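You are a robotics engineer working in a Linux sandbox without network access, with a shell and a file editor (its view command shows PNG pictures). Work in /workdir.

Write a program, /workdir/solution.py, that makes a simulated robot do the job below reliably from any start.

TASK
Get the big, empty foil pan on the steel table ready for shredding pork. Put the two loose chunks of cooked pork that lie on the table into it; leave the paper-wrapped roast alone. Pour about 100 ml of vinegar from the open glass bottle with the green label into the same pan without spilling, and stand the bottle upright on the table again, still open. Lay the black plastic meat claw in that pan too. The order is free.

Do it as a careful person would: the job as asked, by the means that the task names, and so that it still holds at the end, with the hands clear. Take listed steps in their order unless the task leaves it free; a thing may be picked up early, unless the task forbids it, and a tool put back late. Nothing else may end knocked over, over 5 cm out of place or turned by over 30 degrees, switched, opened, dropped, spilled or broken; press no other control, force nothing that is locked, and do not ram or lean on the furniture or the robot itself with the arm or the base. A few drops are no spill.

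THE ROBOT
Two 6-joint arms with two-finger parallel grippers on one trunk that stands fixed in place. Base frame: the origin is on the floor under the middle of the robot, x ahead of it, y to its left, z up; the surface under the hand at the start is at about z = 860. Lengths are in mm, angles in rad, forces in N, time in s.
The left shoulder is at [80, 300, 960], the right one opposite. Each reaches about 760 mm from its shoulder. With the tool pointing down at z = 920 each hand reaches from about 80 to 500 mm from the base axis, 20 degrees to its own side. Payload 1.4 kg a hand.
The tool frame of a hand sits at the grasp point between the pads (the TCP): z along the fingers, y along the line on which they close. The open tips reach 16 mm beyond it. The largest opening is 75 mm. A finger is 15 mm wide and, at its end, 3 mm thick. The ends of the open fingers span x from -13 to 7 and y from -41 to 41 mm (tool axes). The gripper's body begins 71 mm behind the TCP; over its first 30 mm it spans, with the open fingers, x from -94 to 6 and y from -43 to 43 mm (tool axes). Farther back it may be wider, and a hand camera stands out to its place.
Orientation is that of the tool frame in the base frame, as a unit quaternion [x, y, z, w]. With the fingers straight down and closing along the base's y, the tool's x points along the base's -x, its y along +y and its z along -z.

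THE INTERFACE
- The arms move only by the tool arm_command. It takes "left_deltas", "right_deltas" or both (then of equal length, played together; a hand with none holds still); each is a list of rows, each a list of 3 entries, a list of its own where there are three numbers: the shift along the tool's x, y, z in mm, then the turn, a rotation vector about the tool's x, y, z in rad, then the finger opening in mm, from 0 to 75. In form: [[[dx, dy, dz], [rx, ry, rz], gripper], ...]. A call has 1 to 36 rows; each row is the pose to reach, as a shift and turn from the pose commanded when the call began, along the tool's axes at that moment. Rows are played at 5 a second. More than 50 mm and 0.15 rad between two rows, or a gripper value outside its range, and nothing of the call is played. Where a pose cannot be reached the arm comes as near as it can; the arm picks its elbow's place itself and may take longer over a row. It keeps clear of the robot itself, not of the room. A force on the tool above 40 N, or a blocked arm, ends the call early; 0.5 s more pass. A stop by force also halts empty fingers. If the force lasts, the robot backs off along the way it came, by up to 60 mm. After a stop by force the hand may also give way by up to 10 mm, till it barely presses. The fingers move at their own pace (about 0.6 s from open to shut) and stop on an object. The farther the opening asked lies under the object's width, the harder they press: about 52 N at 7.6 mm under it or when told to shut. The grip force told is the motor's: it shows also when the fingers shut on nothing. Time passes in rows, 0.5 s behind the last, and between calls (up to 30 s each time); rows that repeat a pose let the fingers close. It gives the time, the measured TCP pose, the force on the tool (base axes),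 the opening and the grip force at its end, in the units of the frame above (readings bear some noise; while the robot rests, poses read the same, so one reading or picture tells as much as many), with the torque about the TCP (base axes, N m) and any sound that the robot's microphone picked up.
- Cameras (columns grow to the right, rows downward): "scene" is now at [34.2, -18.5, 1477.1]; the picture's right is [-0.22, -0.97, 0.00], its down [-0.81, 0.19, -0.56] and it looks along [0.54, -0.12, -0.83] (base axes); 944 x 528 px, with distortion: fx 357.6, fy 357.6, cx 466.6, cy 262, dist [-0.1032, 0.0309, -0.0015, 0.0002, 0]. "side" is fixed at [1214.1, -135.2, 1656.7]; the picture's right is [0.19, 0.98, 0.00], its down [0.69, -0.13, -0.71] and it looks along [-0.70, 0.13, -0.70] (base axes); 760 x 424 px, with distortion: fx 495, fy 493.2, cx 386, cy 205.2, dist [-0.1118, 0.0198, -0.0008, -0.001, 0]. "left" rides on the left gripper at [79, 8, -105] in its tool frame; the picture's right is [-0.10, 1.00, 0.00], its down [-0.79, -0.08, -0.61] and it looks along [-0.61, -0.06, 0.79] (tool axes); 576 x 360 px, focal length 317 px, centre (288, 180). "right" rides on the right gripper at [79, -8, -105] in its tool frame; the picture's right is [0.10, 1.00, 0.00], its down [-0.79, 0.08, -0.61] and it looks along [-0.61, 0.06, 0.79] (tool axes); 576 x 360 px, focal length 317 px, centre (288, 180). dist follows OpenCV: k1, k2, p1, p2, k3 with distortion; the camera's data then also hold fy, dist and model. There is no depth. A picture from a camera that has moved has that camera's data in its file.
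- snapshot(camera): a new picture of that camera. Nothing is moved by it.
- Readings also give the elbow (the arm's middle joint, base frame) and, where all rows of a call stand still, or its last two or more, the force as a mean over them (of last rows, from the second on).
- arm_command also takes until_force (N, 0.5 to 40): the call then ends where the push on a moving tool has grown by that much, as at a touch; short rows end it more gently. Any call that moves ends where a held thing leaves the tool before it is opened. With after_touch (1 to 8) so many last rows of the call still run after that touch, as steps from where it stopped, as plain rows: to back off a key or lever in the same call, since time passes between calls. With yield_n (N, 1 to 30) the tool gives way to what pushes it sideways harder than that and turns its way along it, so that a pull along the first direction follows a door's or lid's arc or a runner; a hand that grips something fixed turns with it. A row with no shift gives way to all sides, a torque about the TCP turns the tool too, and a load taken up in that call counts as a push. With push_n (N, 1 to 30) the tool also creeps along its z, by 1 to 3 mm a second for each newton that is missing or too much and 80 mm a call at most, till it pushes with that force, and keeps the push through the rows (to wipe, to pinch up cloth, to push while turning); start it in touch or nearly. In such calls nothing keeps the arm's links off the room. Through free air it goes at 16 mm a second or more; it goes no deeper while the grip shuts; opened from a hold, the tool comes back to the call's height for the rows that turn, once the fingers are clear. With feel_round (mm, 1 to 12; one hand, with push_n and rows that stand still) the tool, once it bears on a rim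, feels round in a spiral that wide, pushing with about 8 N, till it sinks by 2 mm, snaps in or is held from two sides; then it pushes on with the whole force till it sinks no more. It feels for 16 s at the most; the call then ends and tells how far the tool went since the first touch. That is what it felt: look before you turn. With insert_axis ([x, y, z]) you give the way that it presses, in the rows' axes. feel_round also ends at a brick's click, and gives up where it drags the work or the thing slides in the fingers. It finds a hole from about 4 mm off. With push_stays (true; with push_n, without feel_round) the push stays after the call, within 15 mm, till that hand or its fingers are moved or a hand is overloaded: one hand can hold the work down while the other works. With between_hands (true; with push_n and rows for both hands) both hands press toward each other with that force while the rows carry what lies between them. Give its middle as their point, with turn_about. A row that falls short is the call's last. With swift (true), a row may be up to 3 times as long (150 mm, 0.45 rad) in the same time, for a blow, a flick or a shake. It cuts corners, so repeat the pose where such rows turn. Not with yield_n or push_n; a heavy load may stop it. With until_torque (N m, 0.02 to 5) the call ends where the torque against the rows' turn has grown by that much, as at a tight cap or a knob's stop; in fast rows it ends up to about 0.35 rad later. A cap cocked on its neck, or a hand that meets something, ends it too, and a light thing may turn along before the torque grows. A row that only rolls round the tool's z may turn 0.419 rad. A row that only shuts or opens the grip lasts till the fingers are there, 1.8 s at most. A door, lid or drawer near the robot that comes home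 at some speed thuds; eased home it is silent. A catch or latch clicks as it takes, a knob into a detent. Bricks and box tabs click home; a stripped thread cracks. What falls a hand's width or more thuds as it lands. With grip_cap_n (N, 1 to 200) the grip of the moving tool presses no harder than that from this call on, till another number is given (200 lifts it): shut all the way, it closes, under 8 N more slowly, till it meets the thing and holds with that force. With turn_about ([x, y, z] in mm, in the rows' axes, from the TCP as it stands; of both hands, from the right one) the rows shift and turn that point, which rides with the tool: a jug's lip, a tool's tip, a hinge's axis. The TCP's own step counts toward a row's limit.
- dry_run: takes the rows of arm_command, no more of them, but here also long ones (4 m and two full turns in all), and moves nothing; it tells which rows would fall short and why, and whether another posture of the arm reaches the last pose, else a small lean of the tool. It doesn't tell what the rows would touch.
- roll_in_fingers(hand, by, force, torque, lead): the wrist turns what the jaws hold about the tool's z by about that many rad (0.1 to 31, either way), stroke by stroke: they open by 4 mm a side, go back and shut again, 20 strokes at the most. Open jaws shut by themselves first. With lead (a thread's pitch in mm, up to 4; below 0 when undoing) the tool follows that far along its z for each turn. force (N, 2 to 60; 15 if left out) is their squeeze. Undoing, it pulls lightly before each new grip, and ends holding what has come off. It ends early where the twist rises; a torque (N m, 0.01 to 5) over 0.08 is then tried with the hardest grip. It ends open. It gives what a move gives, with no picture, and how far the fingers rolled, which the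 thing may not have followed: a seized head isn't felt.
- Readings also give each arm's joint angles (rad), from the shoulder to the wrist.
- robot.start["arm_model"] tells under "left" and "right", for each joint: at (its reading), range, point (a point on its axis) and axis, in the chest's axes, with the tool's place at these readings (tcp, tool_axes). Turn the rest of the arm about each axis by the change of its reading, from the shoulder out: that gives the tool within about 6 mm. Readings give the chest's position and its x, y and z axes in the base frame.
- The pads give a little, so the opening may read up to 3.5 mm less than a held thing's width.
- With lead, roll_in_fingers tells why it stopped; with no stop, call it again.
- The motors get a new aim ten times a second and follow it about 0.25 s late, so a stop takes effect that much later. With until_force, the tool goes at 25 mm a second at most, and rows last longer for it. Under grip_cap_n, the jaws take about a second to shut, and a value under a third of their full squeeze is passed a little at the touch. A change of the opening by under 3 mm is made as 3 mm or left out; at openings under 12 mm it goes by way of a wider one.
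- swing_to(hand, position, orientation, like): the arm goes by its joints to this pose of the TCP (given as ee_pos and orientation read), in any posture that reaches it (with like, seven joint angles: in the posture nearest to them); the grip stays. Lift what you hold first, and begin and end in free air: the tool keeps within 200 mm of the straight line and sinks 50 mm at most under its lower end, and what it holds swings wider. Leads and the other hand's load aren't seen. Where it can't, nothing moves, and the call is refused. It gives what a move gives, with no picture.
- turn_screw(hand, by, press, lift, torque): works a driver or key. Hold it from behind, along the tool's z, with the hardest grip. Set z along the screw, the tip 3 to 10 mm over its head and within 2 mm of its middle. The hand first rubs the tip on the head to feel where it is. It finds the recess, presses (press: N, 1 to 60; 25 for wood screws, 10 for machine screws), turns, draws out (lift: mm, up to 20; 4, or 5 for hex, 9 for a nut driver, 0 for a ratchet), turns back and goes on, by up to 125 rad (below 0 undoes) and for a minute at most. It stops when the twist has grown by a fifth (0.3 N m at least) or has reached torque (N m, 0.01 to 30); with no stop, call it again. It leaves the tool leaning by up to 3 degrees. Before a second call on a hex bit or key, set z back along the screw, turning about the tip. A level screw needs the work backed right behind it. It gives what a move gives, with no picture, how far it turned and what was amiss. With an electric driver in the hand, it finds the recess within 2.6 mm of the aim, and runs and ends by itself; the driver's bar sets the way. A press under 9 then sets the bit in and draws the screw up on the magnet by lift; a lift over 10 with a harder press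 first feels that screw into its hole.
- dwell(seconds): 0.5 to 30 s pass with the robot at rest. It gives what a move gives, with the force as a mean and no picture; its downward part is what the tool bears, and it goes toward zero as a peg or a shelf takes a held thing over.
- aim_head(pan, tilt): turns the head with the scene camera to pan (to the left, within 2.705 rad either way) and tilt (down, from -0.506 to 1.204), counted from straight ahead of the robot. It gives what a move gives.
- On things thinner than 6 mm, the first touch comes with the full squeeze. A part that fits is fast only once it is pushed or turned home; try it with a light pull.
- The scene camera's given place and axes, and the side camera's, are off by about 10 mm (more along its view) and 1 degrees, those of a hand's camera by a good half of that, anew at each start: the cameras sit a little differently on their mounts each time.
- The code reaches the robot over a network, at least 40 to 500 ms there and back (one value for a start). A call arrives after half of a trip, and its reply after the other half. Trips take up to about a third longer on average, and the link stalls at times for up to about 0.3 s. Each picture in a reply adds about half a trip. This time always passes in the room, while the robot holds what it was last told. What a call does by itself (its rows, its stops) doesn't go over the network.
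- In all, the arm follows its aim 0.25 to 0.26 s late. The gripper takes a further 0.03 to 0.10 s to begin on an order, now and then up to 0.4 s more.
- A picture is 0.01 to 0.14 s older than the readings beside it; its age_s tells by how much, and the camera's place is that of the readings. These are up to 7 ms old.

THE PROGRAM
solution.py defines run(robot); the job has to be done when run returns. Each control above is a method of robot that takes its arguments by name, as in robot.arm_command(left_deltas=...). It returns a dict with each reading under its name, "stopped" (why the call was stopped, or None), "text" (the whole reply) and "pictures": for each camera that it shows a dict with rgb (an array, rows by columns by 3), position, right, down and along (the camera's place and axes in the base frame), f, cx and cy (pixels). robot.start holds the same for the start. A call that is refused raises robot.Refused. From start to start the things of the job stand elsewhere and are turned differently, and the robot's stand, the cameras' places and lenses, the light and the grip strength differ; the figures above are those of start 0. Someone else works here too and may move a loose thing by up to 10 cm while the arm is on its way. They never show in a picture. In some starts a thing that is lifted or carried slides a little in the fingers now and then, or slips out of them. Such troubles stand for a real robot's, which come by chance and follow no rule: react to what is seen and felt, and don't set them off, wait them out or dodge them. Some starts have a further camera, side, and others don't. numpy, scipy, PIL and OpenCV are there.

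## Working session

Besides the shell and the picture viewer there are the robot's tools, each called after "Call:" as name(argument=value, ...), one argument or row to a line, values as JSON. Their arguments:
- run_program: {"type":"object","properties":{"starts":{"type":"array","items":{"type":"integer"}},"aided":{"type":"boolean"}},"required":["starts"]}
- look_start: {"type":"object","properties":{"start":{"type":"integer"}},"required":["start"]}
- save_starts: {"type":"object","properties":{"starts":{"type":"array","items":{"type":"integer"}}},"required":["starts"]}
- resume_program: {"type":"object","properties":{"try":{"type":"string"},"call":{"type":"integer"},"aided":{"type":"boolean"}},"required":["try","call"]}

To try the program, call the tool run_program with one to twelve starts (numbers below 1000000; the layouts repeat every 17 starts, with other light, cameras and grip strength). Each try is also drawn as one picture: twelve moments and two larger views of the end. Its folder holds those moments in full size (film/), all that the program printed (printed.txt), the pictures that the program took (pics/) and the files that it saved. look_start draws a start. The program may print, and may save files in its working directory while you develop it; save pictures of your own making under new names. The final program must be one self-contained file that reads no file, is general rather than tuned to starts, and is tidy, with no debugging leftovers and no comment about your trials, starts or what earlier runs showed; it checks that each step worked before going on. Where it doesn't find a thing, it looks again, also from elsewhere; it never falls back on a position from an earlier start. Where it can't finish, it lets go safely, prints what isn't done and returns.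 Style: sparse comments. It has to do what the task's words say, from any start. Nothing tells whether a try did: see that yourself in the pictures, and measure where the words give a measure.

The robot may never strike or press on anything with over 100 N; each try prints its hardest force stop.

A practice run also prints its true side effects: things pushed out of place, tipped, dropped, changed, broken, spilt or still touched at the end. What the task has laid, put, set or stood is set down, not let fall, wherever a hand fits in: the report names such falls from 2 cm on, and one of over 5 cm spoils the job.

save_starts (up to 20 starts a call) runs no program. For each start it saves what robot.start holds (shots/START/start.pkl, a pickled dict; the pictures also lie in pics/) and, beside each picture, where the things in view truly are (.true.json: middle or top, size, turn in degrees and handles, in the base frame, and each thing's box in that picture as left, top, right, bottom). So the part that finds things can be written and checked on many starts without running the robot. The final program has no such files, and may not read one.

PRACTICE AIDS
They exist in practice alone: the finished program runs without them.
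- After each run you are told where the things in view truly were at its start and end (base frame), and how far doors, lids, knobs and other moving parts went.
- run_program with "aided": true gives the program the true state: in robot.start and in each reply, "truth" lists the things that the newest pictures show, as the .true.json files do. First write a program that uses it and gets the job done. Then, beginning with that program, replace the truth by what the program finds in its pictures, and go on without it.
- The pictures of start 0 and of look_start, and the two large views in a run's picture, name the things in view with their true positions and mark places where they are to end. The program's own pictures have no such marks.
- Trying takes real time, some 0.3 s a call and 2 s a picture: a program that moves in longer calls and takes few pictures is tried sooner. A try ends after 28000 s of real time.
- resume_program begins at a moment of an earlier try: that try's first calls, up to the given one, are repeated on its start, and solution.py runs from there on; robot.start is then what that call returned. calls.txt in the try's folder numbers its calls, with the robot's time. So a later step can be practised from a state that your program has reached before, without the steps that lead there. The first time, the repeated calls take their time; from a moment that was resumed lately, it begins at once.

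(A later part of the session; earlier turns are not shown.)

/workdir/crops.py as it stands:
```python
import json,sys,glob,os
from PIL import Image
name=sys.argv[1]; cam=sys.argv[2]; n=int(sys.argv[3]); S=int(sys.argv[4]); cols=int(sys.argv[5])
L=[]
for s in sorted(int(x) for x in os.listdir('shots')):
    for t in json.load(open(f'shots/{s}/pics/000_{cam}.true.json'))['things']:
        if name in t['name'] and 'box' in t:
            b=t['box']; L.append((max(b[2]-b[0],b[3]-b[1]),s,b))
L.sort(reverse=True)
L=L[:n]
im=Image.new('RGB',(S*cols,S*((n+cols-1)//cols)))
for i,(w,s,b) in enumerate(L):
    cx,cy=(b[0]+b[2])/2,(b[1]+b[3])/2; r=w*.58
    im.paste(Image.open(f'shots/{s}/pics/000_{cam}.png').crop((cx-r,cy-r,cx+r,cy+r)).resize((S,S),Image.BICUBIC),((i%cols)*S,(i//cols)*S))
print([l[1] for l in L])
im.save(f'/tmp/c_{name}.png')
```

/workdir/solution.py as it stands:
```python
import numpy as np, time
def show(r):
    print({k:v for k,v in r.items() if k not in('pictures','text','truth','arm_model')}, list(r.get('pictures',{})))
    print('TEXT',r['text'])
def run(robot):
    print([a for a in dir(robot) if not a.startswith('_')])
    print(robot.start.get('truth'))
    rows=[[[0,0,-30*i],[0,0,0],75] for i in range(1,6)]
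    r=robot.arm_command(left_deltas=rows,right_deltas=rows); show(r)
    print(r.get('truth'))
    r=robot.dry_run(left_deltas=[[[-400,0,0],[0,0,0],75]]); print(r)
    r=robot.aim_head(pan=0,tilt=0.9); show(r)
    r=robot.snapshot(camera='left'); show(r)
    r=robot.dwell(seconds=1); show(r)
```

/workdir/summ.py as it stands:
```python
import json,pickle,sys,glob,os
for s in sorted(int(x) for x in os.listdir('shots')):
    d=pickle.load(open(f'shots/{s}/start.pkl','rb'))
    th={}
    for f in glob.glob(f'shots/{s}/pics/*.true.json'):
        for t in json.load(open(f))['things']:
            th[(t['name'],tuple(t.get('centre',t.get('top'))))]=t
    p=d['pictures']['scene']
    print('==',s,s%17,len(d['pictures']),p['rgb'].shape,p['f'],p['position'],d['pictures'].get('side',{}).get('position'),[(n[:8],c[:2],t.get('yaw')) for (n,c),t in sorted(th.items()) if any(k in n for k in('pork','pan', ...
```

Call:
run_program(
  starts=[0],
  aided=true,
)

```text
start 0: the program ran to its end; ended at 5 s after 5 calls; force stops 0; side effects: none; picture: runs/003_start0/film.png
truly, at the start (base frame, mm): piece of pork middle [436.0, -260.0, 885.0], turned 0.0 degrees; big foil pan middle [630.0, -10.0, 900.0], turned 0.0 degrees; piece of pork middle [432.0, -380.0, 887.0], turned 0.0 degrees; condiment bottle middle [550.0, 280.0, 976.0], turned 0.0 degrees; carving table top [800.0, 250.0, 860.0], turned 0.0 degrees; meat claw middle [632.0, -266.0, 871.0], turned 8.0 degrees; lid middle [420.0, 250.0, 869.0], turned 0.0 degrees; middle table drawer middle [511.0, 250.0, 719.0], slid to 0.0 (shut 0.0, open 380.0); right table drawer middle [511.0, -440.0, 719.0], slid to 0.0 (shut 0.0, open 380.0); kitchen scale tare button middle [614.0, -525.0,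 879.0], slid to -0.0 (shut 0.0, open 2.0); kitchen scale middle [700.0, -470.0, 869.0], turned -90.0 degrees
truly, at the end (base frame, mm): piece of pork middle [436.0, -260.0, 885.0], turned 0.0 degrees; big foil pan middle [630.0, -10.0, 900.0], turned 0.0 degrees; piece of pork middle [432.0, -380.0, 887.0], turned 0.0 degrees; condiment bottle middle [550.0, 280.0, 976.0], turned 0.0 degrees; carving table top [800.0, 250.0, 860.0], turned 0.0 degrees; meat claw middle [632.0, -266.0, 871.0], turned 8.0 degrees; lid middle [420.0, 250.0, 869.0], turned 0.0 degrees; middle table drawer middle [511.0, 250.0, 719.0], slid to 0.0 (shut 0.0, open 380.0); right table drawer middle [511.0, -440.0, 719.0], slid to 0.0 (shut 0.0, open 380.0); kitchen scale tare button middle [614.0, -525.0, 879.0], slid to -0.0 (shut 0.0, open 2.0)
truly, parts that move: middle table drawer slides from 0 (shut) to 380 (open) mm: 0 at the start, 0 to 0 on the way, 0 at the end; right table drawer slides from 0 (shut) to 380 (open) mm: 0 at the start, 0 to 0 on the way, 0 at the end; kitchen scale tare button slides from 0 (shut) to 2 (open) mm: -0 at the start, -0 to -0 on the way, -0 at the end
orientation: [0.003, 1.0, -0.004, 0.003]
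left_force: [-1.2, 0.2, -1.0]
left_ft_torque: [0.02, 0.03, 0.01]
left_gripper_width: 75.1
left_finger_force: 0.1
left_joint angles: [-0.002, 0.084, 0.0, 1.524, 1.529, 1.562, -0.007]
left_elbow: [101.8, 300.1, 1223.1]
right_ee_pos: [303.7, -298.6, 1033.7]
right_orientation: [-0.004, 1.0, 0.003, 0.005]
right_force: [-3.3, -0.3, -2.4]
right_ft_torque: [-0.01, -0.04, -0.02]
right_gripper_width: 75.1
right_finger_force: 0.1
right_joint angles: [0.003, 0.068, 0.0, 1.539, 1.524, 1.564, -0.007]
right_elbow: [97.9, -299.9, 1223.2]
chest position: [0.1, -0.0, 960.0]
chest axes: [[1.0, 0.0, 0.0], [0.0, 1.0, 0.0], [0.0, 0.0, 1.0]]
head pan, tilt: [0.002, 0.902]
{'stopped': None, 'taken': ''} ['left']
TEXT taken
{'stopped': None, 'time': 5.3, 'left_ee_pos': [306.6, 299.3, 1033.6], 'left_orientation': [0.002, 1.0, -0.004, 0.003], 'left_force': [-1.6, -0.1, -1.1], 'left_mean force': [-1.49, -0.45, -1.2], 'left_ft_torque': [-0.01, -0.01, -0.01], 'left_gripper_width': 75.1, 'left_finger_force': 0.0, 'left_joint angles': [-0.002, 0.084, 0.0, 1.524, 1.529, 1.562, -0.007], 'left_elbow': [101.8, 300.1, 1223.1], 'right_ee_pos': [303.8, -298.6, 1033.7], 'right_orientation': [-0.004, 1.0, 0.003, 0.006], 'right_force': [-3.4, 0.9, -2.2], 'right_mean force': [-3.28, 0.63, -2.4], 'right_ft_torque': [-0.01, -0.05, -0.03], 'right_gripper_width': 75.1, 'right_finger_force': 0.1, 'right_joint angles': [0.003, 0.068, 0.0, 1.538, 1.524, 1.564, -0.007], 'right_elbow': [97.9, -299.9, 1223.2], 'chest position': [0.1, -0.0, 960.0], 'chest axes': [[1.0, 0.0, 0.0], [0.0, 1.0, 0.0], [0.0, 0.0, 1.0]], 'head pan, tilt': [0.002, 0.902]} []
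TEXT time: 5.3
left_ee_pos: [306.6, 299.3, 1033.6]
left_orientation: [0.002, 1.0, -0.004, 0.003]
left_force: [-1.6, -0.1, -1.1]
left_mean force: [-1.49, -0.45, -1.2]
left_ft_torque: [-0.01, -0.01, -0.01]
left_gripper_width: 75.1
left_finger_force: 0.0
left_joint angles: [-0.002, 0.084, 0.0, 1.524, 1.529, 1.562, -0.007]
left_elbow: [101.8, 300.1, 1223.1]
right_ee_pos: [303.8, -298.6, 1033.7]
right_orientation: [-0.004, 1.0, 0.003, 0.006]
right_force: [-3.4, 0.9, -2.2]
right_mean force: [-3.28, 0.63, -2.4]
right_ft_torque: [-0.01, -0.05, -0.03]
right_gripper_width: 75.1
right_finger_force: 0.1
right_joint angles: [0.003, 0.068, 0.0, 1.538, 1.524, 1.564, -0.007]
right_elbow: [97.9, -299.9, 1223.2]
chest position: [0.1, -0.0, 960.0]
chest axes: [[1.0, 0.0, 0.0], [0.0, 1.0, 0.0], [0.0, 0.0, 1.0]]
head pan, tilt: [0.002, 0.902]
```

```bash
cd /workdir; ls -R runs/003_start0 | head -40; cat runs/003_start0/calls.txt; cut -c1-900 runs/003_start0/printed.txt | grep -v '^left_\|^right_\|^chest' | head -14
```

```text
runs/003_start0:
calls.txt
film
film.png
pics
printed.txt
solution.py

runs/003_start0/film:
00_0s.png
01_0s.png
02_0s.png
03_5s.png
04_5s.png
05_5s.png
06_5s.png
07_5s.png
08_5s.png
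09_5s.png
10_5s.png
11_5s.png

runs/003_start0/pics:
000_left.json
000_left.png
000_right.json
000_right.png
000_scene.json
000_scene.png
000_side.json
000_side.png
004_left.json
004_left.png
1 1.7 s arm_command
2 1.9 s dry_run
3 3.2 s aim_head
4 3.5 s snapshot
5 5.3 s dwell
['Refused', 'start']
[{'name': 'piece of pork', 'centre': [436.0, -260.0, 885.0], 'size': [65.0, 55.0, 49.0], 'yaw': 0.0, 'tilt': 0, 'foot_top_z': [860.0, 909.0]}, {'name': 'big foil pan', 'centre': [630.0, -10.0, 900.0], 'size': [530.0, 330.0, 80.0], 'yaw': 0.0, 'tilt': 0, 'foot_top_z': [860.0, 940.0]}, {'name': 'piece of pork', 'centre': [432.0, -380.0, 887.0], 'size': [55.0, 55.0, 54.0], 'yaw': 0.0, 'tilt': 0, 'foot_top_z': [860.0, 914.0]}, {'name': 'condiment bottle', 'centre': [550.0, 280.0, 976.0], 'size': [66.0, 66.0, 233.0], 'yaw': 0.0, 'tilt': 0, 'foot_top_z': [860.0, 1093.0]}, {'name': 'carving table', 'top': [800.0, 250.0, 860.0], 'size': [480.0, 2200.0], 'yaw': 0.0}, {'name': 'meat claw', 'centre': [632.0, -266.0, 871.0], 'size': [132.0, 126.0, 31.0], 'yaw': 8.0, 'tilt': 0, 'foot_top_z': [856.0, 886.0], 'handles': [[585.0, -273.0, 871.0]]}, {'name': 'lid', 'centre': [420.0, 250.0, 869.0], 'size':
{'stopped': None, 'time': 1.7, 'left_ee_pos': [306.4, 299.3, 1033.5], 'left_orientation': [0.003, 1.0, -0.004, 0.003], 'left_force': [-1.1, -1.1, -1.9], 'left_ft_torque': [0.02, -0.02, 0.03], 'left_gripper_width': 75.1, 'left_finger_force': 0.1, 'left_joint angles': [-0.002, 0.084, 0.0, 1.524, 1.529, 1.562, -0.007], 'left_elbow': [101.8, 300.1, 1223.1], 'right_ee_pos': [303.6, -298.6, 1033.6], 'right_orientation': [-0.004, 1.0, 0.003, 0.005], 'right_force': [-5.6, 1.4, -4.2], 'right_ft_torque': [-0.02, -0.08, -0.02], 'right_gripper_width': 75.1, 'right_finger_force': 0.1, 'right_joint angles': [0.003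, 0.068, 0.0, 1.539, 1.524, 1.564, -0.007], 'right_elbow': [97.9, -299.9, 1223.2], "left joints allow a turn about the tool's z of": [0.0, 0.0], "right joints allow a turn about the tool's z of": [2.094, -2.094], 'chest position': [0.1, -0.0, 960.0], 'chest axes': [[1.0, 0.0, 0.0], [0.0, 1.0,
TEXT time: 1.7
left joints allow a turn about the tool's z of: [0.0, 0.0]
right joints allow a turn about the tool's z of: [2.094, -2.094]
head pan, tilt: [-0.225, 0.981]
[{'name': 'piece of pork', 'centre': [436.0, -260.0, 885.0], 'size': [65.0, 55.0, 49.0], 'yaw': 0.0, 'tilt': 0, 'foot_top_z': [860.0, 909.0]}, {'name': 'big foil pan', 'centre': [630.0, -10.0, 900.0], 'size': [530.0, 330.0, 80.0], 'yaw': 0.0, 'tilt': 0, 'foot_top_z': [860.0, 940.0]}, {'name': 'piece of pork', 'centre': [432.0, -380.0, 887.0], 'size': [55.0, 55.0, 54.0], 'yaw': 0.0, 'tilt': 0, 'foot_top_z': [860.0, 914.0]}, {'name': 'condiment bottle', 'centre': [550.0, 280.0, 976.0], 'size': [66.0, 66.0, 233.0], 'yaw': 0.0, 'tilt': 0, 'foot_top_z': [860.0, 1093.0]}, {'name': 'carving table', 'top': [800.0, 250.0, 860.0], 'size': [480.0, 2200.0], 'yaw': 0.0}, {'name': 'meat claw', 'centre': [632.0, -266.0, 871.0], 'size': [132.0, 126.0, 31.0], 'yaw': 8.0, 'tilt': 0, 'foot_top_z': [856.0, 886.0], 'handles': [[585.0, -273.0, 871.0]]}, {'name': 'lid', 'centre': [420.0, 250.0, 869.0], 'size':
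{'stopped': None, 'text': 'left hand would fall short: row 1 (row 1: joint 4 at its end (1 is at the shoulder); short by 400.0 mm and 0.0 rad; no clear posture reaches the last pose from here)', 'left hand would fall short': 'row 1 (row 1: joint 4 at its end (1 is at the shoulder); short by 400.0 mm and 0.0 rad; no clear posture reaches the last pose from here)', 'truth': [{'name': 'piece of pork', 'centre': [436.0, -260.0, 885.0], 'size': [65.0, 55.0, 49.0], 'yaw': 0.0, 'tilt': 0, 'foot_top_z': [860.0, 909.0]}, {'name': 'big foil pan', 'centre': [630.0, -10.0, 900.0], 'size': [530.0, 330.0, 80.0], 'yaw': 0.0, 'tilt': 0, 'foot_top_z': [860.0, 940.0]}, {'name': 'piece of pork', 'centre': [432.0, -380.0, 887.0], 'size': [55.0, 55.0, 54.0], 'yaw': 0.0, 'tilt': 0, 'foot_top_z': [860.0, 914.0]}, {'name': 'condiment bottle', 'centre': [550.0, 280.0, 976.0], 'size': [66.0, 66.0, 233.0], 'yaw': 
{'stopped': None, 'time': 3.2, 'left_ee_pos': [306.6, 299.3, 1033.5], 'left_orientation': [0.003, 1.0, -0.004, 0.003], 'left_force': [-1.2, 0.2, -1.0], 'left_ft_torque': [0.02, 0.03, 0.01], 'left_gripper_width': 75.1, 'left_finger_force': 0.1, 'left_joint angles': [-0.002, 0.084, 0.0, 1.524, 1.529, 1.562, -0.007], 'left_elbow': [101.8, 300.1, 1223.1], 'right_ee_pos': [303.7, -298.6, 1033.7], 'right_orientation': [-0.004, 1.0, 0.003, 0.005], 'right_force': [-3.3, -0.3, -2.4], 'right_ft_torque': [-0.01, -0.04, -0.02], 'right_gripper_width': 75.1, 'right_finger_force': 0.1, 'right_joint angles': [0.003, 0.068, 0.0, 1.539, 1.524, 1.564, -0.007], 'right_elbow': [97.9, -299.9, 1223.2], 'chest position': [0.1, -0.0, 960.0], 'chest axes': [[1.0, 0.0, 0.0], [0.0, 1.0, 0.0], [0.0, 0.0, 1.0]], 'head pan, tilt': [0.002, 0.902]} []
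TEXT time: 3.2
head pan, tilt: [0.002, 0.902]
{'stopped': None, 'taken': ''} ['left']
TEXT taken
```

```bash
mkdir -p /workdir/dev && cd /workdir/dev && mv ../summ.py ../crops.py . ; cat > lib.py <<'E'
import numpy as np, cv2, pickle
from scipy.spatial.transform import Rotation as Rot

UP = np.array([0., 0., 1.])
def unit(v):
    v = np.asarray(v, float); return v / np.linalg.norm(v)
def rot(v): return Rot.from_rotvec(np.asarray(v, float)).as_matrix()
def rotvec(R): return Rot.from_matrix(R).as_rotvec()
def tool(heading=0., lean=0., roll=0.):
    """lean from straight down toward heading, roll about own z (degrees)"""
    h, l, r = np.radians([heading, lean, roll])
    return rot([0, 0, h]) @ rot([0, -l, 0]) @ np.diag([-1., 1, -1]) @ rot([0, 0, r])

class Chain:
    def __init__(s, start, side):
        m = start['arm_model'][side]
        k = [i for i, a in enumerate(m['axis']) if np.linalg.norm(a) > .5]
        s.k = k
        o = np.array(start['chest position']); C = np.array(start['chest axes']).T
        s.q0 = np.array(m['at'])[k]; s.range = np.array(m['range'])[k]
        s.pt = np.array(m['point'])[k] @ C.T + o
        s.ax = np.array([unit(a) for a in np.array(m['axis'])[k]]) @ C.T
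        s.p0 = C @ m['tcp'] + o; s.R0 = Rot.from_matrix(C @ np.array(m['tool_axes']).T).as_matrix()
    def fk(s, q):
        R, t = np.eye(3), np.zeros(3); P = []; A = []
        for a, p, Ri in zip(s.ax, s.pt, rot(s.ax * (q - s.q0)[:, None])):
            P.append(R @ p + t); A.append(R @ a)
            t = t + R @ (p - Ri @ p); R = R @ Ri
        return R @ s.p0 + t, R @ s.R0, np.array(P), np.array(A)
    def ik(s, p, R, q=None):
        q = (s.q0 if q is None else q).copy()
        for _ in range(60):
            pc, Rc, P, A = s.fk(q)
            e = np.r_[(p - pc) / 300, rotvec(R @ Rc.T)]
            if np.abs(e).max() < 1e-3: return q
            J = np.vstack([np.cross(A, pc - P).T / 300, A.T])
            d = J.T @ np.linalg.solve(J @ J.T + 1e-3 * np.eye(6), e)
            q = np.clip(q + d * min(1, .5 / np.abs(d).max()), *s.range.T)
        return None

class Arm:
    def __init__(s, robot, side):
        s.robot, s.side = robot, side
        s.chain = Chain(robot.start, side)
        s.read(robot.start); s.cp, s.cR = s.p.copy(), s.R.copy(); s.grip = 75.
    def read(s, r):
        s.last = r; k = s.side + '_'
        s.p = np.array(r[k + 'ee_pos']); s.R = Rot.from_quat(r[k + 'orientation']).as_matrix()
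        s.width = r[k + 'gripper_width']; s.q = np.array(r[k + 'joint angles'])[s.chain.k]
        s.force = np.array(r[k + 'force'])
    def line(s, p, R, step=30., turn=.12, p0=None, R0=None):
        p0 = s.cp if p0 is None else p0; R0 = s.cR if R0 is None else R0
        w = rotvec(R0.T @ R)
        n = int(max(1, np.ceil(max(np.linalg.norm(p - p0) / step, np.linalg.norm(w) / turn))))
        return [(p0 + (p - p0) * i / n, R0 @ rot(w * i / n)) for i in range(1, n + 1)]
    def play(s, poses, **kw):
        for i in range(0, len(poses), 36):
            part = poses[i:i + 36]
            rows = [[(s.cR.T @ (p - s.cp)).tolist(), rotvec(s.cR.T @ R).tolist(), float(s.grip)] for p, R in part]
            r = s.robot.arm_command(**{s.side + '_deltas': rows}, **kw)
            s.read(r)
            if r['stopped']:
                print('STOP', r['stopped']); s.cp, s.cR = s.p.copy(), s.R.copy(); return r['stopped']
            s.cp, s.cR = np.array(part[-1][0], float), part[-1][1]
    def move(s, p, R=None, step=30., turn=.12, **kw):
        R = s.cR if R is None else R
        return s.play(s.line(np.array(p, float), R, step, turn), **kw)
    def settle(s, p, R, n=2, tol=1.5):
        for _ in range(n):
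            e = p - s.p; w = rotvec(R @ s.R.T)
            if np.linalg.norm(e) < tol and np.linalg.norm(w) < .01: break
            s.move(s.cp + e, rot(w) @ s.cR)
    def fingers(s, w, n=1, **kw):
        s.grip = w; return s.play([(s.cp, s.cR)] * n, **kw)
    def log(s, tag=''):
        print(tag, s.side, 't', s.last['time'], 'p', s.p.round(1), 'err', (s.p - s.cp).round(1), np.degrees(rotvec(s.R @ s.cR.T)).round(1), 'w', s.width, 'ff', s.last[s.side + '_finger_force'], 'F', s.force, 'q', s.q.round(2))
E
cat > reach.py <<'E'
from lib import *
st=pickle.load(open('../shots/0/start.pkl','rb'))
L=Chain(st,'left');Rr=Chain(st,'right')
np.set_printoptions(precision=2,suppress=True)
for x in (450,500,550,585,635,685,730):
    for roll in (0,90,-90):
        for lean in range(0,80,2):
            q=Rr.ik(np.array([x,-273,876.]),tool(3,lean,roll))
            if q is not None and q[2]>.35: print(x,roll,lean,q); break
print('bottle')
for lean in (60,70,80,90):
  for x in (350,450,550,650): print(lean,x,L.ik(np.array([x,280,950.]),tool(0,lean,0)))
print('pour')
for p in ([550,150,1020],[600,150,1020],[600,50,1020]):
  for h in (0,-15,-30): print(p,h,L.ik(np.array(p,float),tool(h,90,90)))
E
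python3 reach.py
```

```text
450 0 0 [0.07 0.69 1.32 1.14 1.57 0.02]
450 90 0 [-0.04  0.52  1.58  1.04  1.57  1.48]
450 -90 0 [ 0.18  0.53  1.58  1.04  1.57 -1.44]
500 0 0 [0.06 0.94 0.88 1.33 1.57 0.01]
500 90 0 [-0.04  0.72  1.26  1.16  1.57  1.48]
500 -90 0 [ 0.16  0.72  1.25  1.16  1.57 -1.46]
550 0 6 [0.05 1.17 0.41 1.46 1.57 0.  ]
550 90 0 [-0.03  0.99  0.78  1.37  1.57  1.48]
550 -90 0 [ 0.14  0.99  0.78  1.38  1.57 -1.48]
585 0 14 [ 0.05  1.19  0.37  1.34  1.57 -0.  ]
585 90 4 [-0.03  1.19  0.4   1.49  1.56  1.48]
585 -90 4 [ 0.14  1.18  0.4   1.48  1.58 -1.49]
635 0 26 [ 0.05  1.15  0.49  1.05  1.57 -0.01]
635 90 16 [-0.04  1.17  0.47  1.23  1.55  1.49]
635 -90 16 [ 0.13  1.16  0.49  1.22  1.59 -1.5 ]
685 0 38 [ 0.04  1.15  0.56  0.77  1.56 -0.01]
685 90 28 [-0.04  1.18  0.52  0.96  1.53  1.49]
685 -90 28 [ 0.12  1.17  0.54  0.94  1.6  -1.51]
730 0 48 [ 0.04  1.25  0.46  0.59  1.56 -0.01]
730 90 40 [-0.04  1.2   0.59  0.65  1.51  1.5 ]
730 -90 38 [ 0.12  1.28  0.41  0.79  1.61 -1.52]
bottle
60 350 [ 0.12 -0.65  2.71  0.04  1.67  0.06]
60 450 [ 0.07 -0.16  2.43 -0.18  1.64  0.04]
60 550 [ 0.05  0.22  2.04 -0.17  1.62  0.03]
60 650 [ 0.04  0.57  1.54 -0.01  1.61  0.02]
70 350 [ 0.13 -0.74  2.88 -0.22  1.7   0.05]
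70 450 [ 0.08 -0.17  2.6  -0.51  1.65  0.03]
70 550 [ 0.06  0.2   2.22 -0.5   1.62  0.02]
70 650 [ 0.04  0.53  1.75 -0.36  1.61  0.02]
80 350 [ 0.15 -0.76  3.05 -0.55  1.72  0.03]
80 450 [ 0.09 -0.1   2.75 -0.9   1.65  0.01]
80 550 [ 0.06  0.25  2.36 -0.86  1.63  0.01]
80 650 [ 0.05  0.55  1.9  -0.7   1.62  0.01]
90 350 None
90 450 [ 0.09  0.09  2.86 -1.38  1.66  0.  ]
90 550 [ 0.06  0.37  2.45 -1.24  1.63  0.  ]
90 650 [ 0.05  0.62  1.99 -1.04  1.62  0.  ]
pour
[550, 150, 1020] 0 [ 0.54  0.42  2.19 -1.04  2.11 -1.57]
[550, 150, 1020] -15 [ 0.44  0.35  2.31 -1.08  1.75 -1.57]
[550, 150, 1020] -30 [ 0.31  0.32  2.36 -1.1   1.36 -1.57]
[600, 150, 1020] 0 [ 0.48  0.55  1.98 -0.96  2.05 -1.57]
[600, 150, 1020] -15 [ 0.39  0.48  2.1  -1.01  1.69 -1.57]
[600, 150, 1020] -30 [ 0.27  0.45  2.14 -1.02  1.32 -1.57]
[600, 50, 1020] 0 [ 0.67  0.71  1.69 -0.83  2.24 -1.57]
[600, 50, 1020] -15 [ 0.6   0.61  1.86 -0.91  1.9  -1.57]
[600, 50, 1020] -30 [ 0.5   0.56  1.96 -0.95  1.55 -1.57]
```

```bash
cd /workdir/dev; cat > mk.sh <<'E'
#!/bin/bash
cd /workdir/dev; cat lib.py $1 > ../solution.py
E
chmod +x mk.sh
cat > e1.py <<'E'

def truth(robot,name): return [t for t in robot.start['truth'] if name in t['name']]
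def run(robot):
    np.set_printoptions(precision=2,suppress=True)
    L,Rr=Arm(robot,'left'),Arm(robot,'right')
    b=np.array(truth(robot,'bottle')[0]['centre']); pan=np.array(truth(robot,'pan')[0]['centre'])
    for a,s in((L,1),(Rr,-1)):
        a.move(a.cp+[0,0,110]); a.log('up')
        a.move([230,s*480,1020],tool(s*45,15,0)); a.log('park')
    robot.aim_head(pan=0,tilt=.85)
    robot.snapshot(camera='scene')
    R=tool(0,75,0); g=np.array([b[0]+3,b[1],860+95.])
    L.move(g+[-170,0,70],tool(0,60,0)); L.log('pre'); robot.snapshot(camera='left')
    L.move(g+[-120,0,10],R); L.settle(g+[-120,0,10],R); L.log('pre'); robot.snapshot(camera='left')
    L.move(g+[-70,0,0],R); L.settle(g+[-70,0,0],R); L.log('pre'); robot.snapshot(camera='left'); robot.snapshot(camera='scene')
    L.move(L.cp+[70,0,0],step=10); L.log('at'); robot.snapshot(camera='left')
    L.fingers(0,5); L.log('shut'); r=robot.snapshot(camera='left'); print([t for t in r['truth'] if 'bottle' in t['name']])
    L.move(L.cp+[0,0,110],step=15); L.log('lift'); robot.snapshot(camera='left'); r=robot.snapshot(camera='scene'); print([t for t in r['truth'] if 'bottle' in t['name']])
    robot.snapshot(camera='side')
E
./mk.sh e1.py
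```

```text
(no output)
```

Call:
run_program(
  starts=[1],
  aided=true,
)

```text
start 1: the program ran to its end; ended at 33 s after 24 calls; force stops 0; side effects: cider vinegar is still touched; picture: runs/004_start1/film.png
truly, at the start (base frame, mm): piece of pork middle [436.0, -260.0, 885.0], turned 0.0 degrees; big foil pan middle [630.0, -10.0, 900.0], turned 0.0 degrees; piece of pork middle [432.0, -380.0, 887.0], turned 0.0 degrees; condiment bottle middle [550.0, 280.0, 976.0], turned 0.0 degrees; carving table top [800.0, 250.0, 860.0], turned 0.0 degrees; meat claw middle [632.0, -266.0, 871.0], turned 8.0 degrees; lid middle [420.0, 250.0, 869.0], turned 0.0 degrees; middle table drawer middle [511.0, 250.0, 719.0], slid to 0.0 (shut 0.0, open 380.0); right table drawer middle [511.0, -440.0, 719.0], slid to 0.0 (shut 0.0, open 380.0); kitchen scale tare button middle [614.0, -525.0, 879.0], slid to -0.0 (shut 0.0, open 2.0); kitchen scale middle [700.0, -470.0, 869.0], turned -90.0 degrees
truly, at the end (base frame, mm): piece of pork middle [436.0, -260.0, 885.0], turned 0.0 degrees; big foil pan middle [630.0, -10.0, 900.0], turned 0.0 degrees; piece of pork middle [432.0, -380.0, 887.0], turned 0.0 degrees; condiment bottle middle [538.0, 276.0, 1021.0], turned 0.0 degrees; carving table top [800.0, 250.0, 860.0], turned 0.0 degrees; meat claw middle [632.0, -266.0, 871.0], turned 8.0 degrees; lid middle [420.0, 250.0, 869.0], turned 0.0 degrees; middle table drawer middle [511.0, 250.0, 719.0], slid to 0.0 (shut 0.0, open 380.0); right table drawer middle [511.0, -440.0, 719.0], slid to 0.0 (shut 0.0, open 380.0); kitchen scale tare button middle [614.0, -525.0, 879.0], slid to -0.0 (shut 0.0, open 2.0); lid middle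 [985.0, 250.0, 1008.0], turned -90.0 degrees; rub shaker middle [985.0, 250.0, 936.0], turned -90.0 degrees
truly, parts that move: middle table drawer slides from 0 (shut) to 380 (open) mm: 0 at the start, 0 to 0 on the way, 0 at the end; right table drawer slides from 0 (shut) to 380 (open) mm: 0 at the start, 0 to 0 on the way, 0 at the end; kitchen scale tare button slides from 0 (shut) to 2 (open) mm: -0 at the start, -0 to -0 on the way, -0 at the end
up left t 1.6 p [306.7 298.4 992.2] err [-1.3  0.2 -3.8] [-0.1  0.8 -0. ] w 75.0 ff 0.1 F [ 0.2 -0.2 -3.6] q [ 0.    0.07  1.7   1.37  1.57 -0.  ]
park left t 4.0 p [ 228.6  478.8 1017.3] err [-1.4 -1.2 -2.7] [-0.5  0.9  0.1] w 75.0 ff 0.0 F [2.5 1.1 1.1] q [-0.81 -0.15  1.8   1.24  1.57 -0.02]
up right t 5.8 p [ 305.2 -301.8  991.3] err [-1.6  0.7 -3.1] [ 0.   0.7 -0. ] w 75.0 ff 0.1 F [-0.9 -0.5 -2.7] q [-0.    0.07  1.71  1.37  1.58  0.  ]
park right t 8.2 p [ 227.  -477.8 1016.9] err [-3.   2.2 -3.1] [0.7 0.9 0.1] w 75.0 ff 0.1 F [ 0.3  1.2 -0.8] q [-0.81 -0.15  1.8   1.25  1.57 -0.03]
pre left t 13.4 p [ 383.   279.6 1028.1] err [ 0.  -0.4  3.1] [-0.6 -0.3  0.3] w 75.0 ff 0.1 F [2.1 1.3 3.8] q [ 0.1  -0.54  2.35  0.28  1.66  0.06]
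pre left t 16.6 p [433.1 279.1 964.5] err [ 1.1 -3.6  4.5] [-0.4 -0.7 -0.2] w 75.0 ff 0.2 F [-1.5 -1.   4.9] q [ 0.09 -0.28  2.7  -0.58  1.66  0.03]
pre left t 20.8 p [484.6 280.1 955.3] err [-1.9 -1.  -2.5] [-0.1  0.5  0.2] w 75.0 ff 0.0 F [-2.3  0.   0.8] q [ 0.07 -0.03  2.55 -0.7   1.64  0.02]
at left t 24.4 p [554.3 279.6 960.3] err [-2.2 -1.5  2.5] [-0.4 -0.6  0.3] w 75.0 ff 0.1 F [-5.1 -0.6  0.1] q [ 0.06  0.21  2.28 -0.68  1.63  0.02]
shut left t 27.5 p [555.3 278.2 960.7] err [-1.2 -2.9  2.9] [-0.6 -0.6 -0.3] w 63.9 ff 51.6 F [-2.6  0.4  0.4] q [ 0.06  0.22  2.27 -0.68  1.62  0.02]
[{'name': 'condiment bottle', 'centre': [550.0, 275.0, 978.0], 'size': [66.0, 66.0, 233.0], 'yaw': 0.0, 'tilt': 6, 'foot_top_z': [859.0, 1098.0]}]
lift left t 30.6 p [ 540.   279.4 1003.7] err [-16.5  -1.7 -64.1] [-0.  10.9 -0.1] w 63.9 ff 51.9 F [ 1.2 -0.1 -9.7] q [ 0.06  0.08  2.04 -0.11  1.62  0.02]
[{'name': 'condiment bottle', 'centre': [538.0, 276.0, 1021.0], 'size': [66.0, 66.0, 233.0], 'yaw': 0.0, 'tilt': 14, 'foot_top_z': [897.0, 1145.0]}]
```

```bash
cd /workdir; cat > dev/mont.py <<'E'
import sys,glob
from PIL import Image, ImageDraw
# mont.py out cols scale files...
out,cols,sc=sys.argv[1],int(sys.argv[2]),float(sys.argv[3]); fs=sys.argv[4:]
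ims=[Image.open(f).convert('RGB') for f in fs]
w=int(max(i.width for i in ims)*sc);h=int(max(i.height for i in ims)*sc)
M=Image.new('RGB',(w*cols,h*((len(ims)+cols-1)//cols)))
for k,(f,i) in enumerate(zip(fs,ims)):
    i=i.resize((int(i.width*sc),int(i.height*sc)),Image.LANCZOS); ImageDraw.Draw(i).text((3,3),f.split('/')[-1] if 'runs' not in f else f.split('/')[-3][4:]+' '+f.split('/')[-1],fill='yellow')
    M.paste(i,((k%cols)*w,(k//cols)*h))
M.save(out)
E
ls runs/004_start1/pics/*.png; python3 dev/mont.py /tmp/a.png 3 1 $(ls runs/004_start1/pics/*left.png | tail -6);  python3 dev/mont.py /tmp/b.png 2 1 $(ls runs/004_start1/pics/*scene.png | tail -3) $(ls runs/004_start1/pics/*side.png | tail -1)
```

```text
runs/004_start1/pics/000_left.png
runs/004_start1/pics/000_right.png
runs/004_start1/pics/000_scene.png
runs/004_start1/pics/000_side.png
runs/004_start1/pics/007_scene.png
runs/004_start1/pics/009_left.png
runs/004_start1/pics/013_left.png
runs/004_start1/pics/018_left.png
runs/004_start1/pics/019_scene.png
runs/004_start1/pics/021_left.png
runs/004_start1/pics/024_left.png
runs/004_start1/pics/026_left.png
runs/004_start1/pics/027_scene.png
runs/004_start1/pics/028_side.png
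```

View /tmp/a.png

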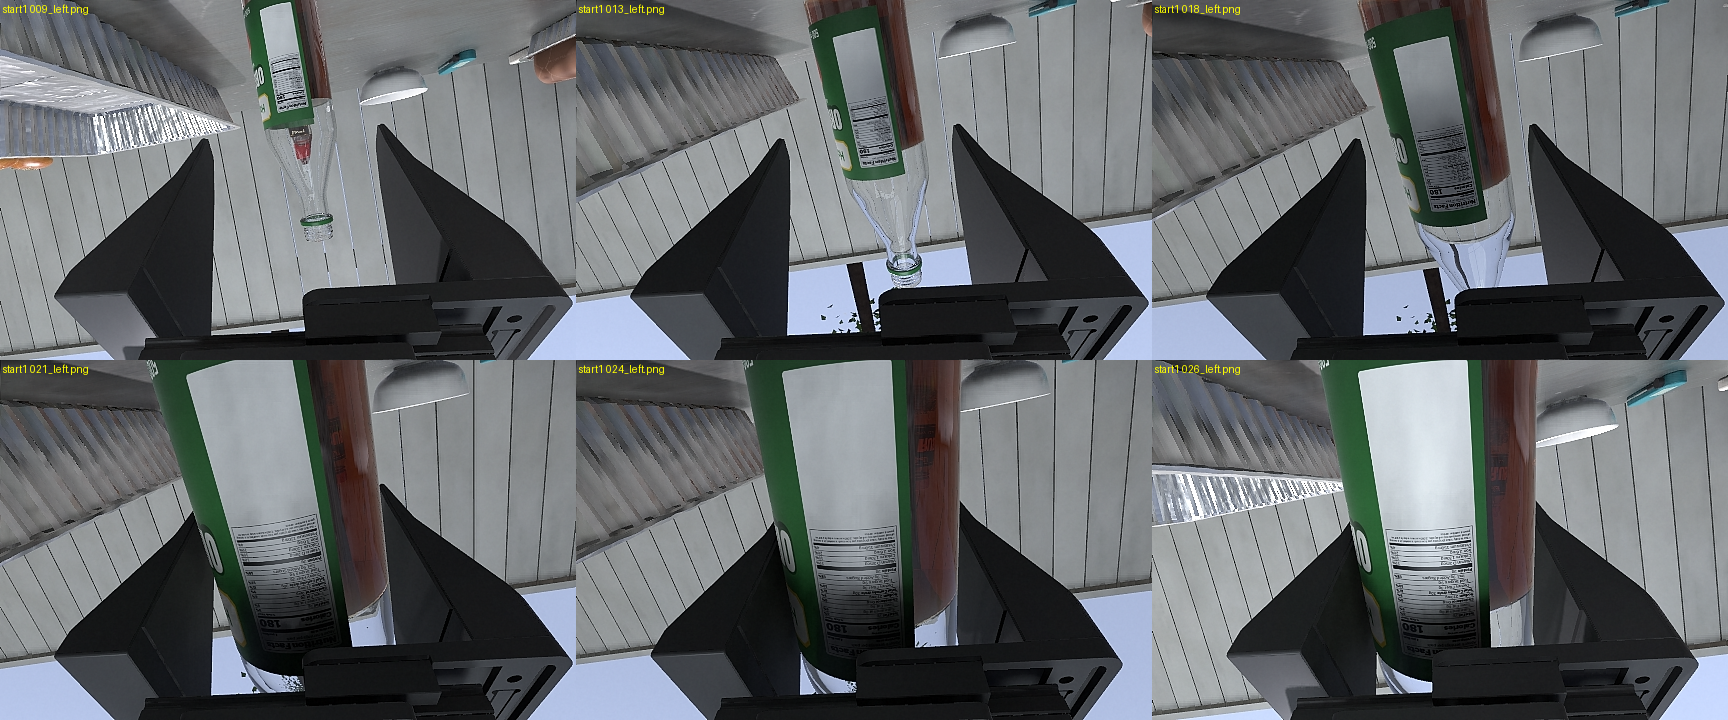

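View /tmp/b.png

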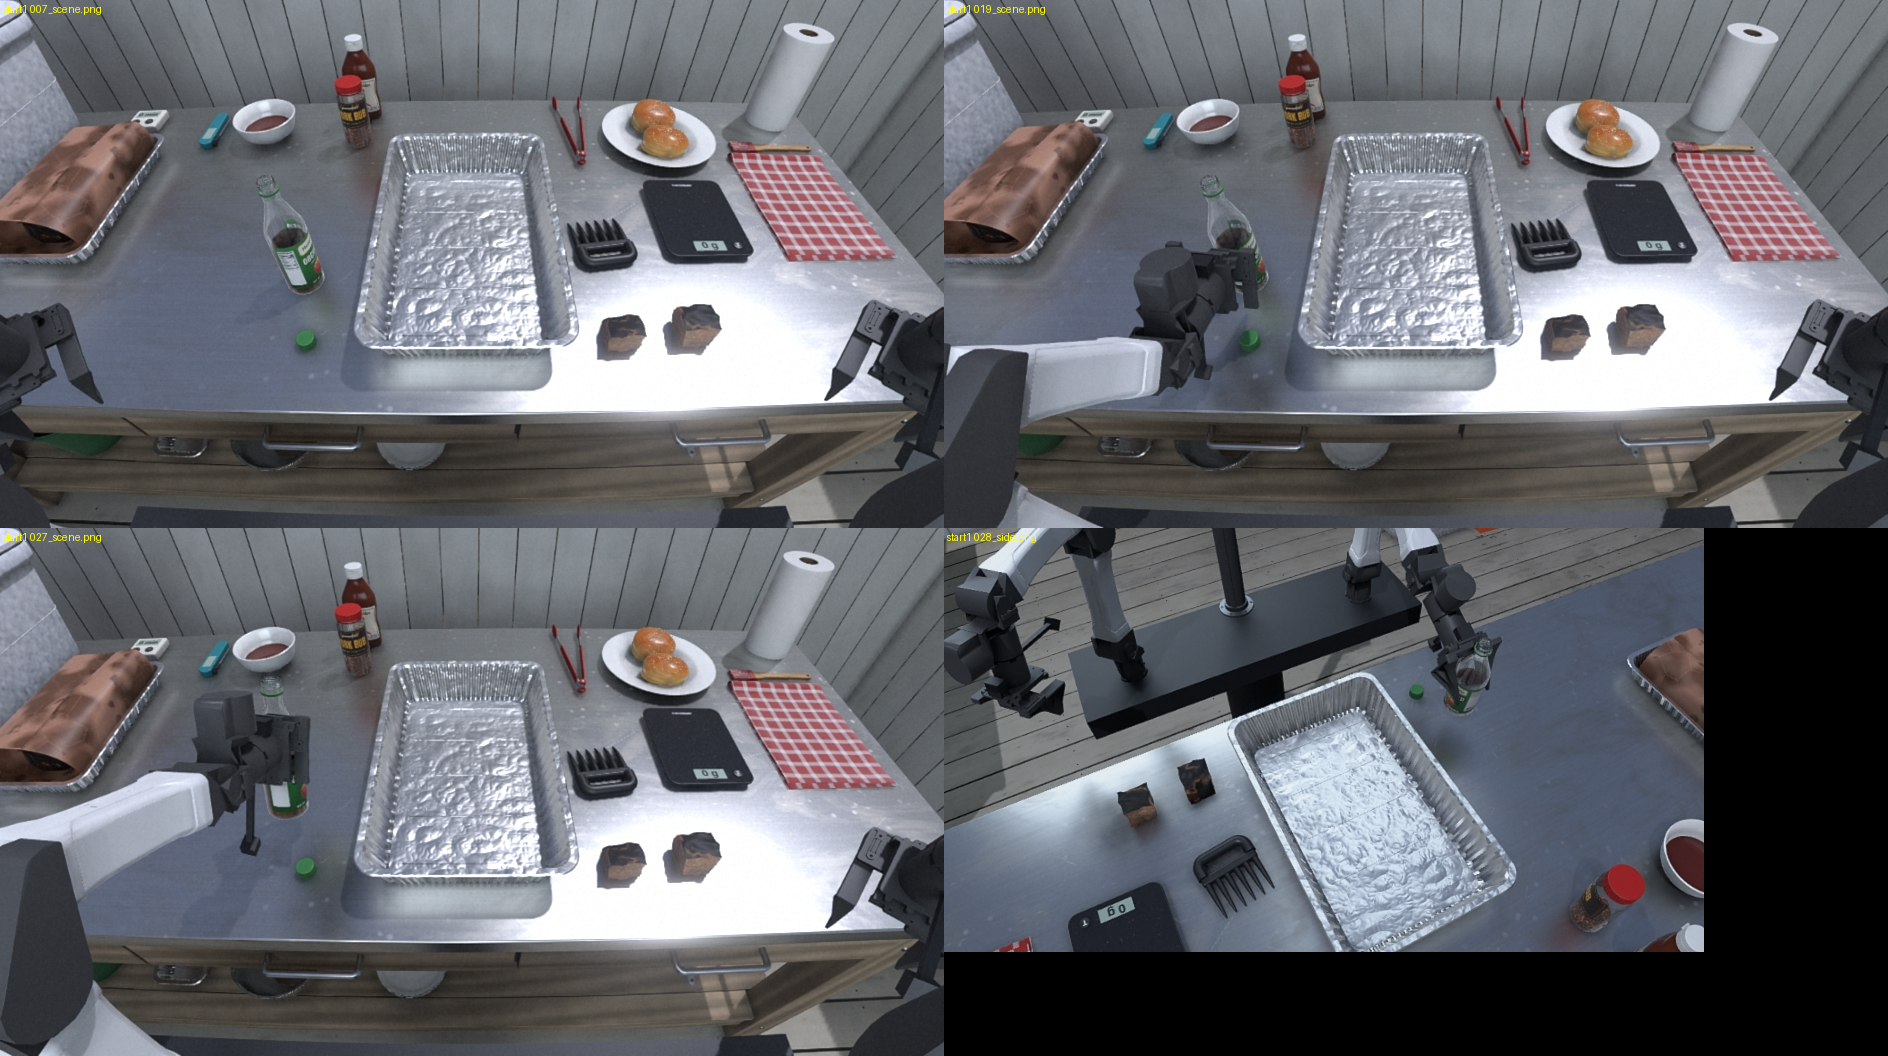

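```bash
cd /workdir/dev; python3 - <<'E'
s=open('lib.py').read()
s=s.replace("if np.abs(e).max() < 1e-3: return q","if np.abs(e).max() < 2e-5: return q").replace("1e-3 * np.eye(6)","1e-4 * np.eye(6)")
s+='''
KP = np.array([80, 80, 80, 10, 10, 10.])
def sagged(a, p, R, m, com):
    q = a.chain.ik(p, R, a.q)
    pc, Rc, P, A = a.chain.fk(q)
    tau = np.cross(A, p + R @ com - P)[:, 2] * 9.81 * m / 1000
    return a.chain.fk(q + tau / KP)[:2]
LOG = []
def rec(a, tag, **k):
    LOG.append(dict(tag=tag, side=a.side, cp=a.cp.copy(), cR=a.cR.copy(), r={k: v for k, v in a.last.items() if k != 'pictures'}, **k))
    pickle.dump(LOG, open('log.pkl', 'wb'))
def truth(r, name): return [t for t in r['truth'] if name in t['name']]
'''
open('lib.py','w').write(s)
E
cat > e2.py <<'E'

def run(robot):
    np.set_printoptions(precision=2,suppress=True)
    L,Rr=Arm(robot,'left'),Arm(robot,'right')
    b=np.array(truth(robot.start,'bottle')[0]['centre']); pan=np.array(truth(robot.start,'pan')[0]['centre'])
    for a,s in((L,1),(Rr,-1)):
        a.move(a.cp+[0,0,110]); rec(a,'up')
    Rr.move([400,-150,1100],tool(60,20,0))
    robot.aim_head(pan=0,tilt=.85)
    R=tool(0,75,6); g=np.array([b[0]+3,b[1],860+95.])
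    L.move(g+[-170,0,70],tool(0,60,6)); rec(L,'pre')
    L.move(g+[-120,0,10],R); rec(L,'pre')
    L.move(g+[-70,0,0],R); L.settle(g+[-70,0,0],R); rec(L,'pre'); robot.snapshot(camera='left')
    L.move(L.cp+[70,0,0],step=10); L.log('at')
    L.fingers(0,5); L.log('shut'); r=robot.snapshot(camera='left'); print(truth(r,'bottle'))
    g,R=L.p.copy(),L.R.copy(); com=np.zeros(3); m=.55
    L.move(*sagged(L,g,R,m,com),step=10); L.log('loaded')
    w=g+[0,0,110]
    L.move(*sagged(L,w,R,m,com),step=15); L.log('lift'); print(L.p-w); rec(L,'lift')
    def weigh(tag):
        c=sagged(L,w,R,m,com)
        for d in (1,-1,1,-1):
            o=sagged(L,w,R,m+d*.15,com)
            L.play(L.line(*o,step=6)+L.line(*c,step=3,p0=o[0],R0=o[1])+[c]*3)
            z0=L.p[2]; L.read(robot.dwell(seconds=2)); rec(L,tag,d=d)
            print(tag,d,z0,L.p-w,L.q,L.last['left_mean force'])
        r=robot.snapshot(camera='left'); print(truth(r,'bottle'))
    weigh('w0')
    P=np.array([pan[0]-40,pan[1]+170,1040.])
    def pose(t):
        return sagged(L,P,rot([np.radians(t),0,0])@R,m,com)
    L.move(*pose(0),step=15)
    L.move(*pose(30),turn=.06); rec(L,'tilt')
    for t in (55,65,70,74,78,82,86):
        L.move(*pose(t),turn=.04); L.read(robot.dwell(seconds=1)); rec(L,'tilt',t=t)
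        r=robot.snapshot(camera='scene'); robot.snapshot(camera='left'); robot.snapshot(camera='right')
        print(t,L.p-P,np.degrees(np.arccos((L.R@R.T)[2,2])),truth(r,'bottle'))
    L.move(*pose(45),turn=.08); L.move(*pose(0),turn=.08); L.move(*sagged(L,w,R,m,com),step=15)
    weigh('w1')
    robot.snapshot(camera='scene')
E
./mk.sh e2.py
```

```text
(no output)
```

Call:
run_program(
  starts=[1],
  aided=true,
)

```text
start 1: the program ran to its end; ended at 140 s after 74 calls; force stops 0; side effects: cider vinegar is still touched; picture: runs/005_start1/film.png
truly, at the start (base frame, mm): piece of pork middle [436.0, -260.0, 885.0], turned 0.0 degrees; big foil pan middle [630.0, -10.0, 900.0], turned 0.0 degrees; piece of pork middle [432.0, -380.0, 887.0], turned 0.0 degrees; condiment bottle middle [550.0, 280.0, 976.0], turned 0.0 degrees; carving table top [800.0, 250.0, 860.0], turned 0.0 degrees; meat claw middle [632.0, -266.0, 871.0], turned 8.0 degrees; lid middle [420.0, 250.0, 869.0], turned 0.0 degrees; middle table drawer middle [511.0, 250.0, 719.0], slid to 0.0 (shut 0.0, open 380.0); right table drawer middle [511.0, -440.0, 719.0], slid to 0.0 (shut 0.0, open 380.0); kitchen scale tare button middle [614.0, -525.0, 879.0], slid to -0.0 (shut 0.0, open 2.0); kitchen scale middle [700.0, -470.0, 869.0], turned -90.0 degrees
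truly, at the end (base frame, mm): piece of pork middle [436.0, -260.0, 885.0], turned 0.0 degrees; big foil pan middle [630.0, -10.0, 900.0], turned 0.0 degrees; piece of pork middle [432.0, -380.0, 887.0], turned 0.0 degrees; condiment bottle middle [557.0, 271.0, 1151.0], turned -12.0 degrees; carving table top [800.0, 250.0, 860.0], turned 0.0 degrees; meat claw middle [632.0, -266.0, 871.0], turned 8.0 degrees; lid middle [420.0, 250.0, 869.0], turned 0.0 degrees; middle table drawer middle [511.0, 250.0, 719.0], slid to 0.0 (shut 0.0, open 380.0); lid middle [985.0, 250.0, 1008.0], turned -90.0 degrees
truly, parts that move: middle table drawer slides from 0 (shut) to 380 (open) mm: 0 at the start, 0 to 0 on the way, 0 at the end; right table drawer slides from 0 (shut) to 380 (open) mm: 0 at the start, 0 to 0 on the way, 0 at the end; kitchen scale tare button slides from 0 (shut) to 2 (open) mm: -0 at the start, -0 to -0 on the way, -0 at the end
ked; the commanded pose is now the measured one
w0 -1 1007.7 [-20.6   0.  -64. ] [ 0.07  0.07  2.02 -0.06  1.61 -0.07] [-0.28, 0.09, -4.41]
STOP stopped in row 33 (left hand): the arm was blocked; the commanded pose is now the measured one
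w0 1 1050.9 [ -8.2   1.4 -20.7] [ 0.07  0.03  2.03 -0.2   1.62 -0.07] [0.11, -0.1, -4.48]
STOP stopped in row 20 (left hand): the arm was blocked; the commanded pose is now the measured one
w0 -1 1045.7 [ -7.   -0.2 -25.9] [ 0.07  0.04  2.02 -0.18  1.62 -0.07] [0.16, -0.05, -4.38]
[{'name': 'condiment bottle', 'centre': [548.0, 272.0, 1061.0], 'size': [66.0, 66.0, 233.0], 'yaw': -11.0, 'tilt': 12, 'foot_top_z': [937.0, 1184.0]}]
55 [ 9.9 -1.  58. ] 55.01104057721824 [{'name': 'condiment bottle', 'centre': [599.0, 126.0, 1096.0], 'size': [66.0, 66.0, 233.0], 'yaw': -8.0, 'tilt': 68, 'foot_top_z': [1021.0, 1172.0]}]
65 [11.1 -0.1 60.1] 64.46515895825276 [{'name': 'condiment bottle', 'centre': [602.0, 124.0, 1094.0], 'size': [66.0, 66.0, 233.0], 'yaw': -6.0, 'tilt': 78, 'foot_top_z': [1035.0, 1153.0]}]
70 [11.3 -0.3 60. ] 69.61701004195994 [{'name': 'condiment bottle', 'centre': [603.0, 122.0, 1091.0], 'size': [66.0, 66.0, 233.0], 'yaw': -5.0, 'tilt': 83, 'foot_top_z': [1042.0, 1140.0]}]
74 [12.  -0.4 61.5] 73.7189284437567 [{'name': 'condiment bottle', 'centre': [604.0, 121.0, 1090.0], 'size': [66.0, 66.0, 233.0], 'yaw': -4.0, 'tilt': 87, 'foot_top_z': [1049.0, 1132.0]}]
78 [11.2  0.3 65.4] 77.51207880172788 [{'name': 'condiment bottle', 'centre': [604.0, 122.0, 1092.0], 'size': [66.0, 66.0, 233.0], 'yaw': -3.0, 'tilt': 91, 'foot_top_z': [1055.0, 1129.0]}]
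82 [10.4  0.6 71.3] 80.89737019790593 [{'name': 'condiment bottle', 'centre': [604.0, 121.0, 1097.0], 'size': [66.0, 66.0, 233.0], 'yaw': -2.0, 'tilt': 94, 'foot_top_z': [1053.0, 1140.0]}]
86 [ 9.5  0.7 76.1] 84.75516666483213 [{'name': 'condiment bottle', 'centre': [604.0, 121.0, 1099.0], 'size': [66.0, 66.0, 233.0], 'yaw': -1.0, 'tilt': 98, 'foot_top_z': [1049.0, 1150.0]}]
w1 1 1144.6 [ 8.2 -0.1 73.3] [ 0.07 -0.02  1.98 -0.4   1.62 -0.07] [0.65, -0.4, -3.95]
w1 -1 1140.5 [ 7.6  0.2 69.4] [ 0.07 -0.02  1.98 -0.38  1.62 -0.07] [-0.2, -0.4, -4.24]
w1 1 1144.2 [ 7.8 -0.1 73. ] [ 0.07 -0.02  1.98 -0.39  1.62 -0.07] [-0.36, -0.23, -4.94]
w1 -1 1139.7 [ 6.9  0.2 68.6] [ 0.07 -0.02  1.98 -0.37  1.62 -0.07] [0.09, -0.24, -4.12]
[{'name': 'condiment bottle', 'centre': [557.0, 271.0, 1151.0], 'size': [66.0, 66.0, 233.0], 'yaw': -12.0, 'tilt': 16, 'foot_top_z': [1026.0, 1276.0]}]
```

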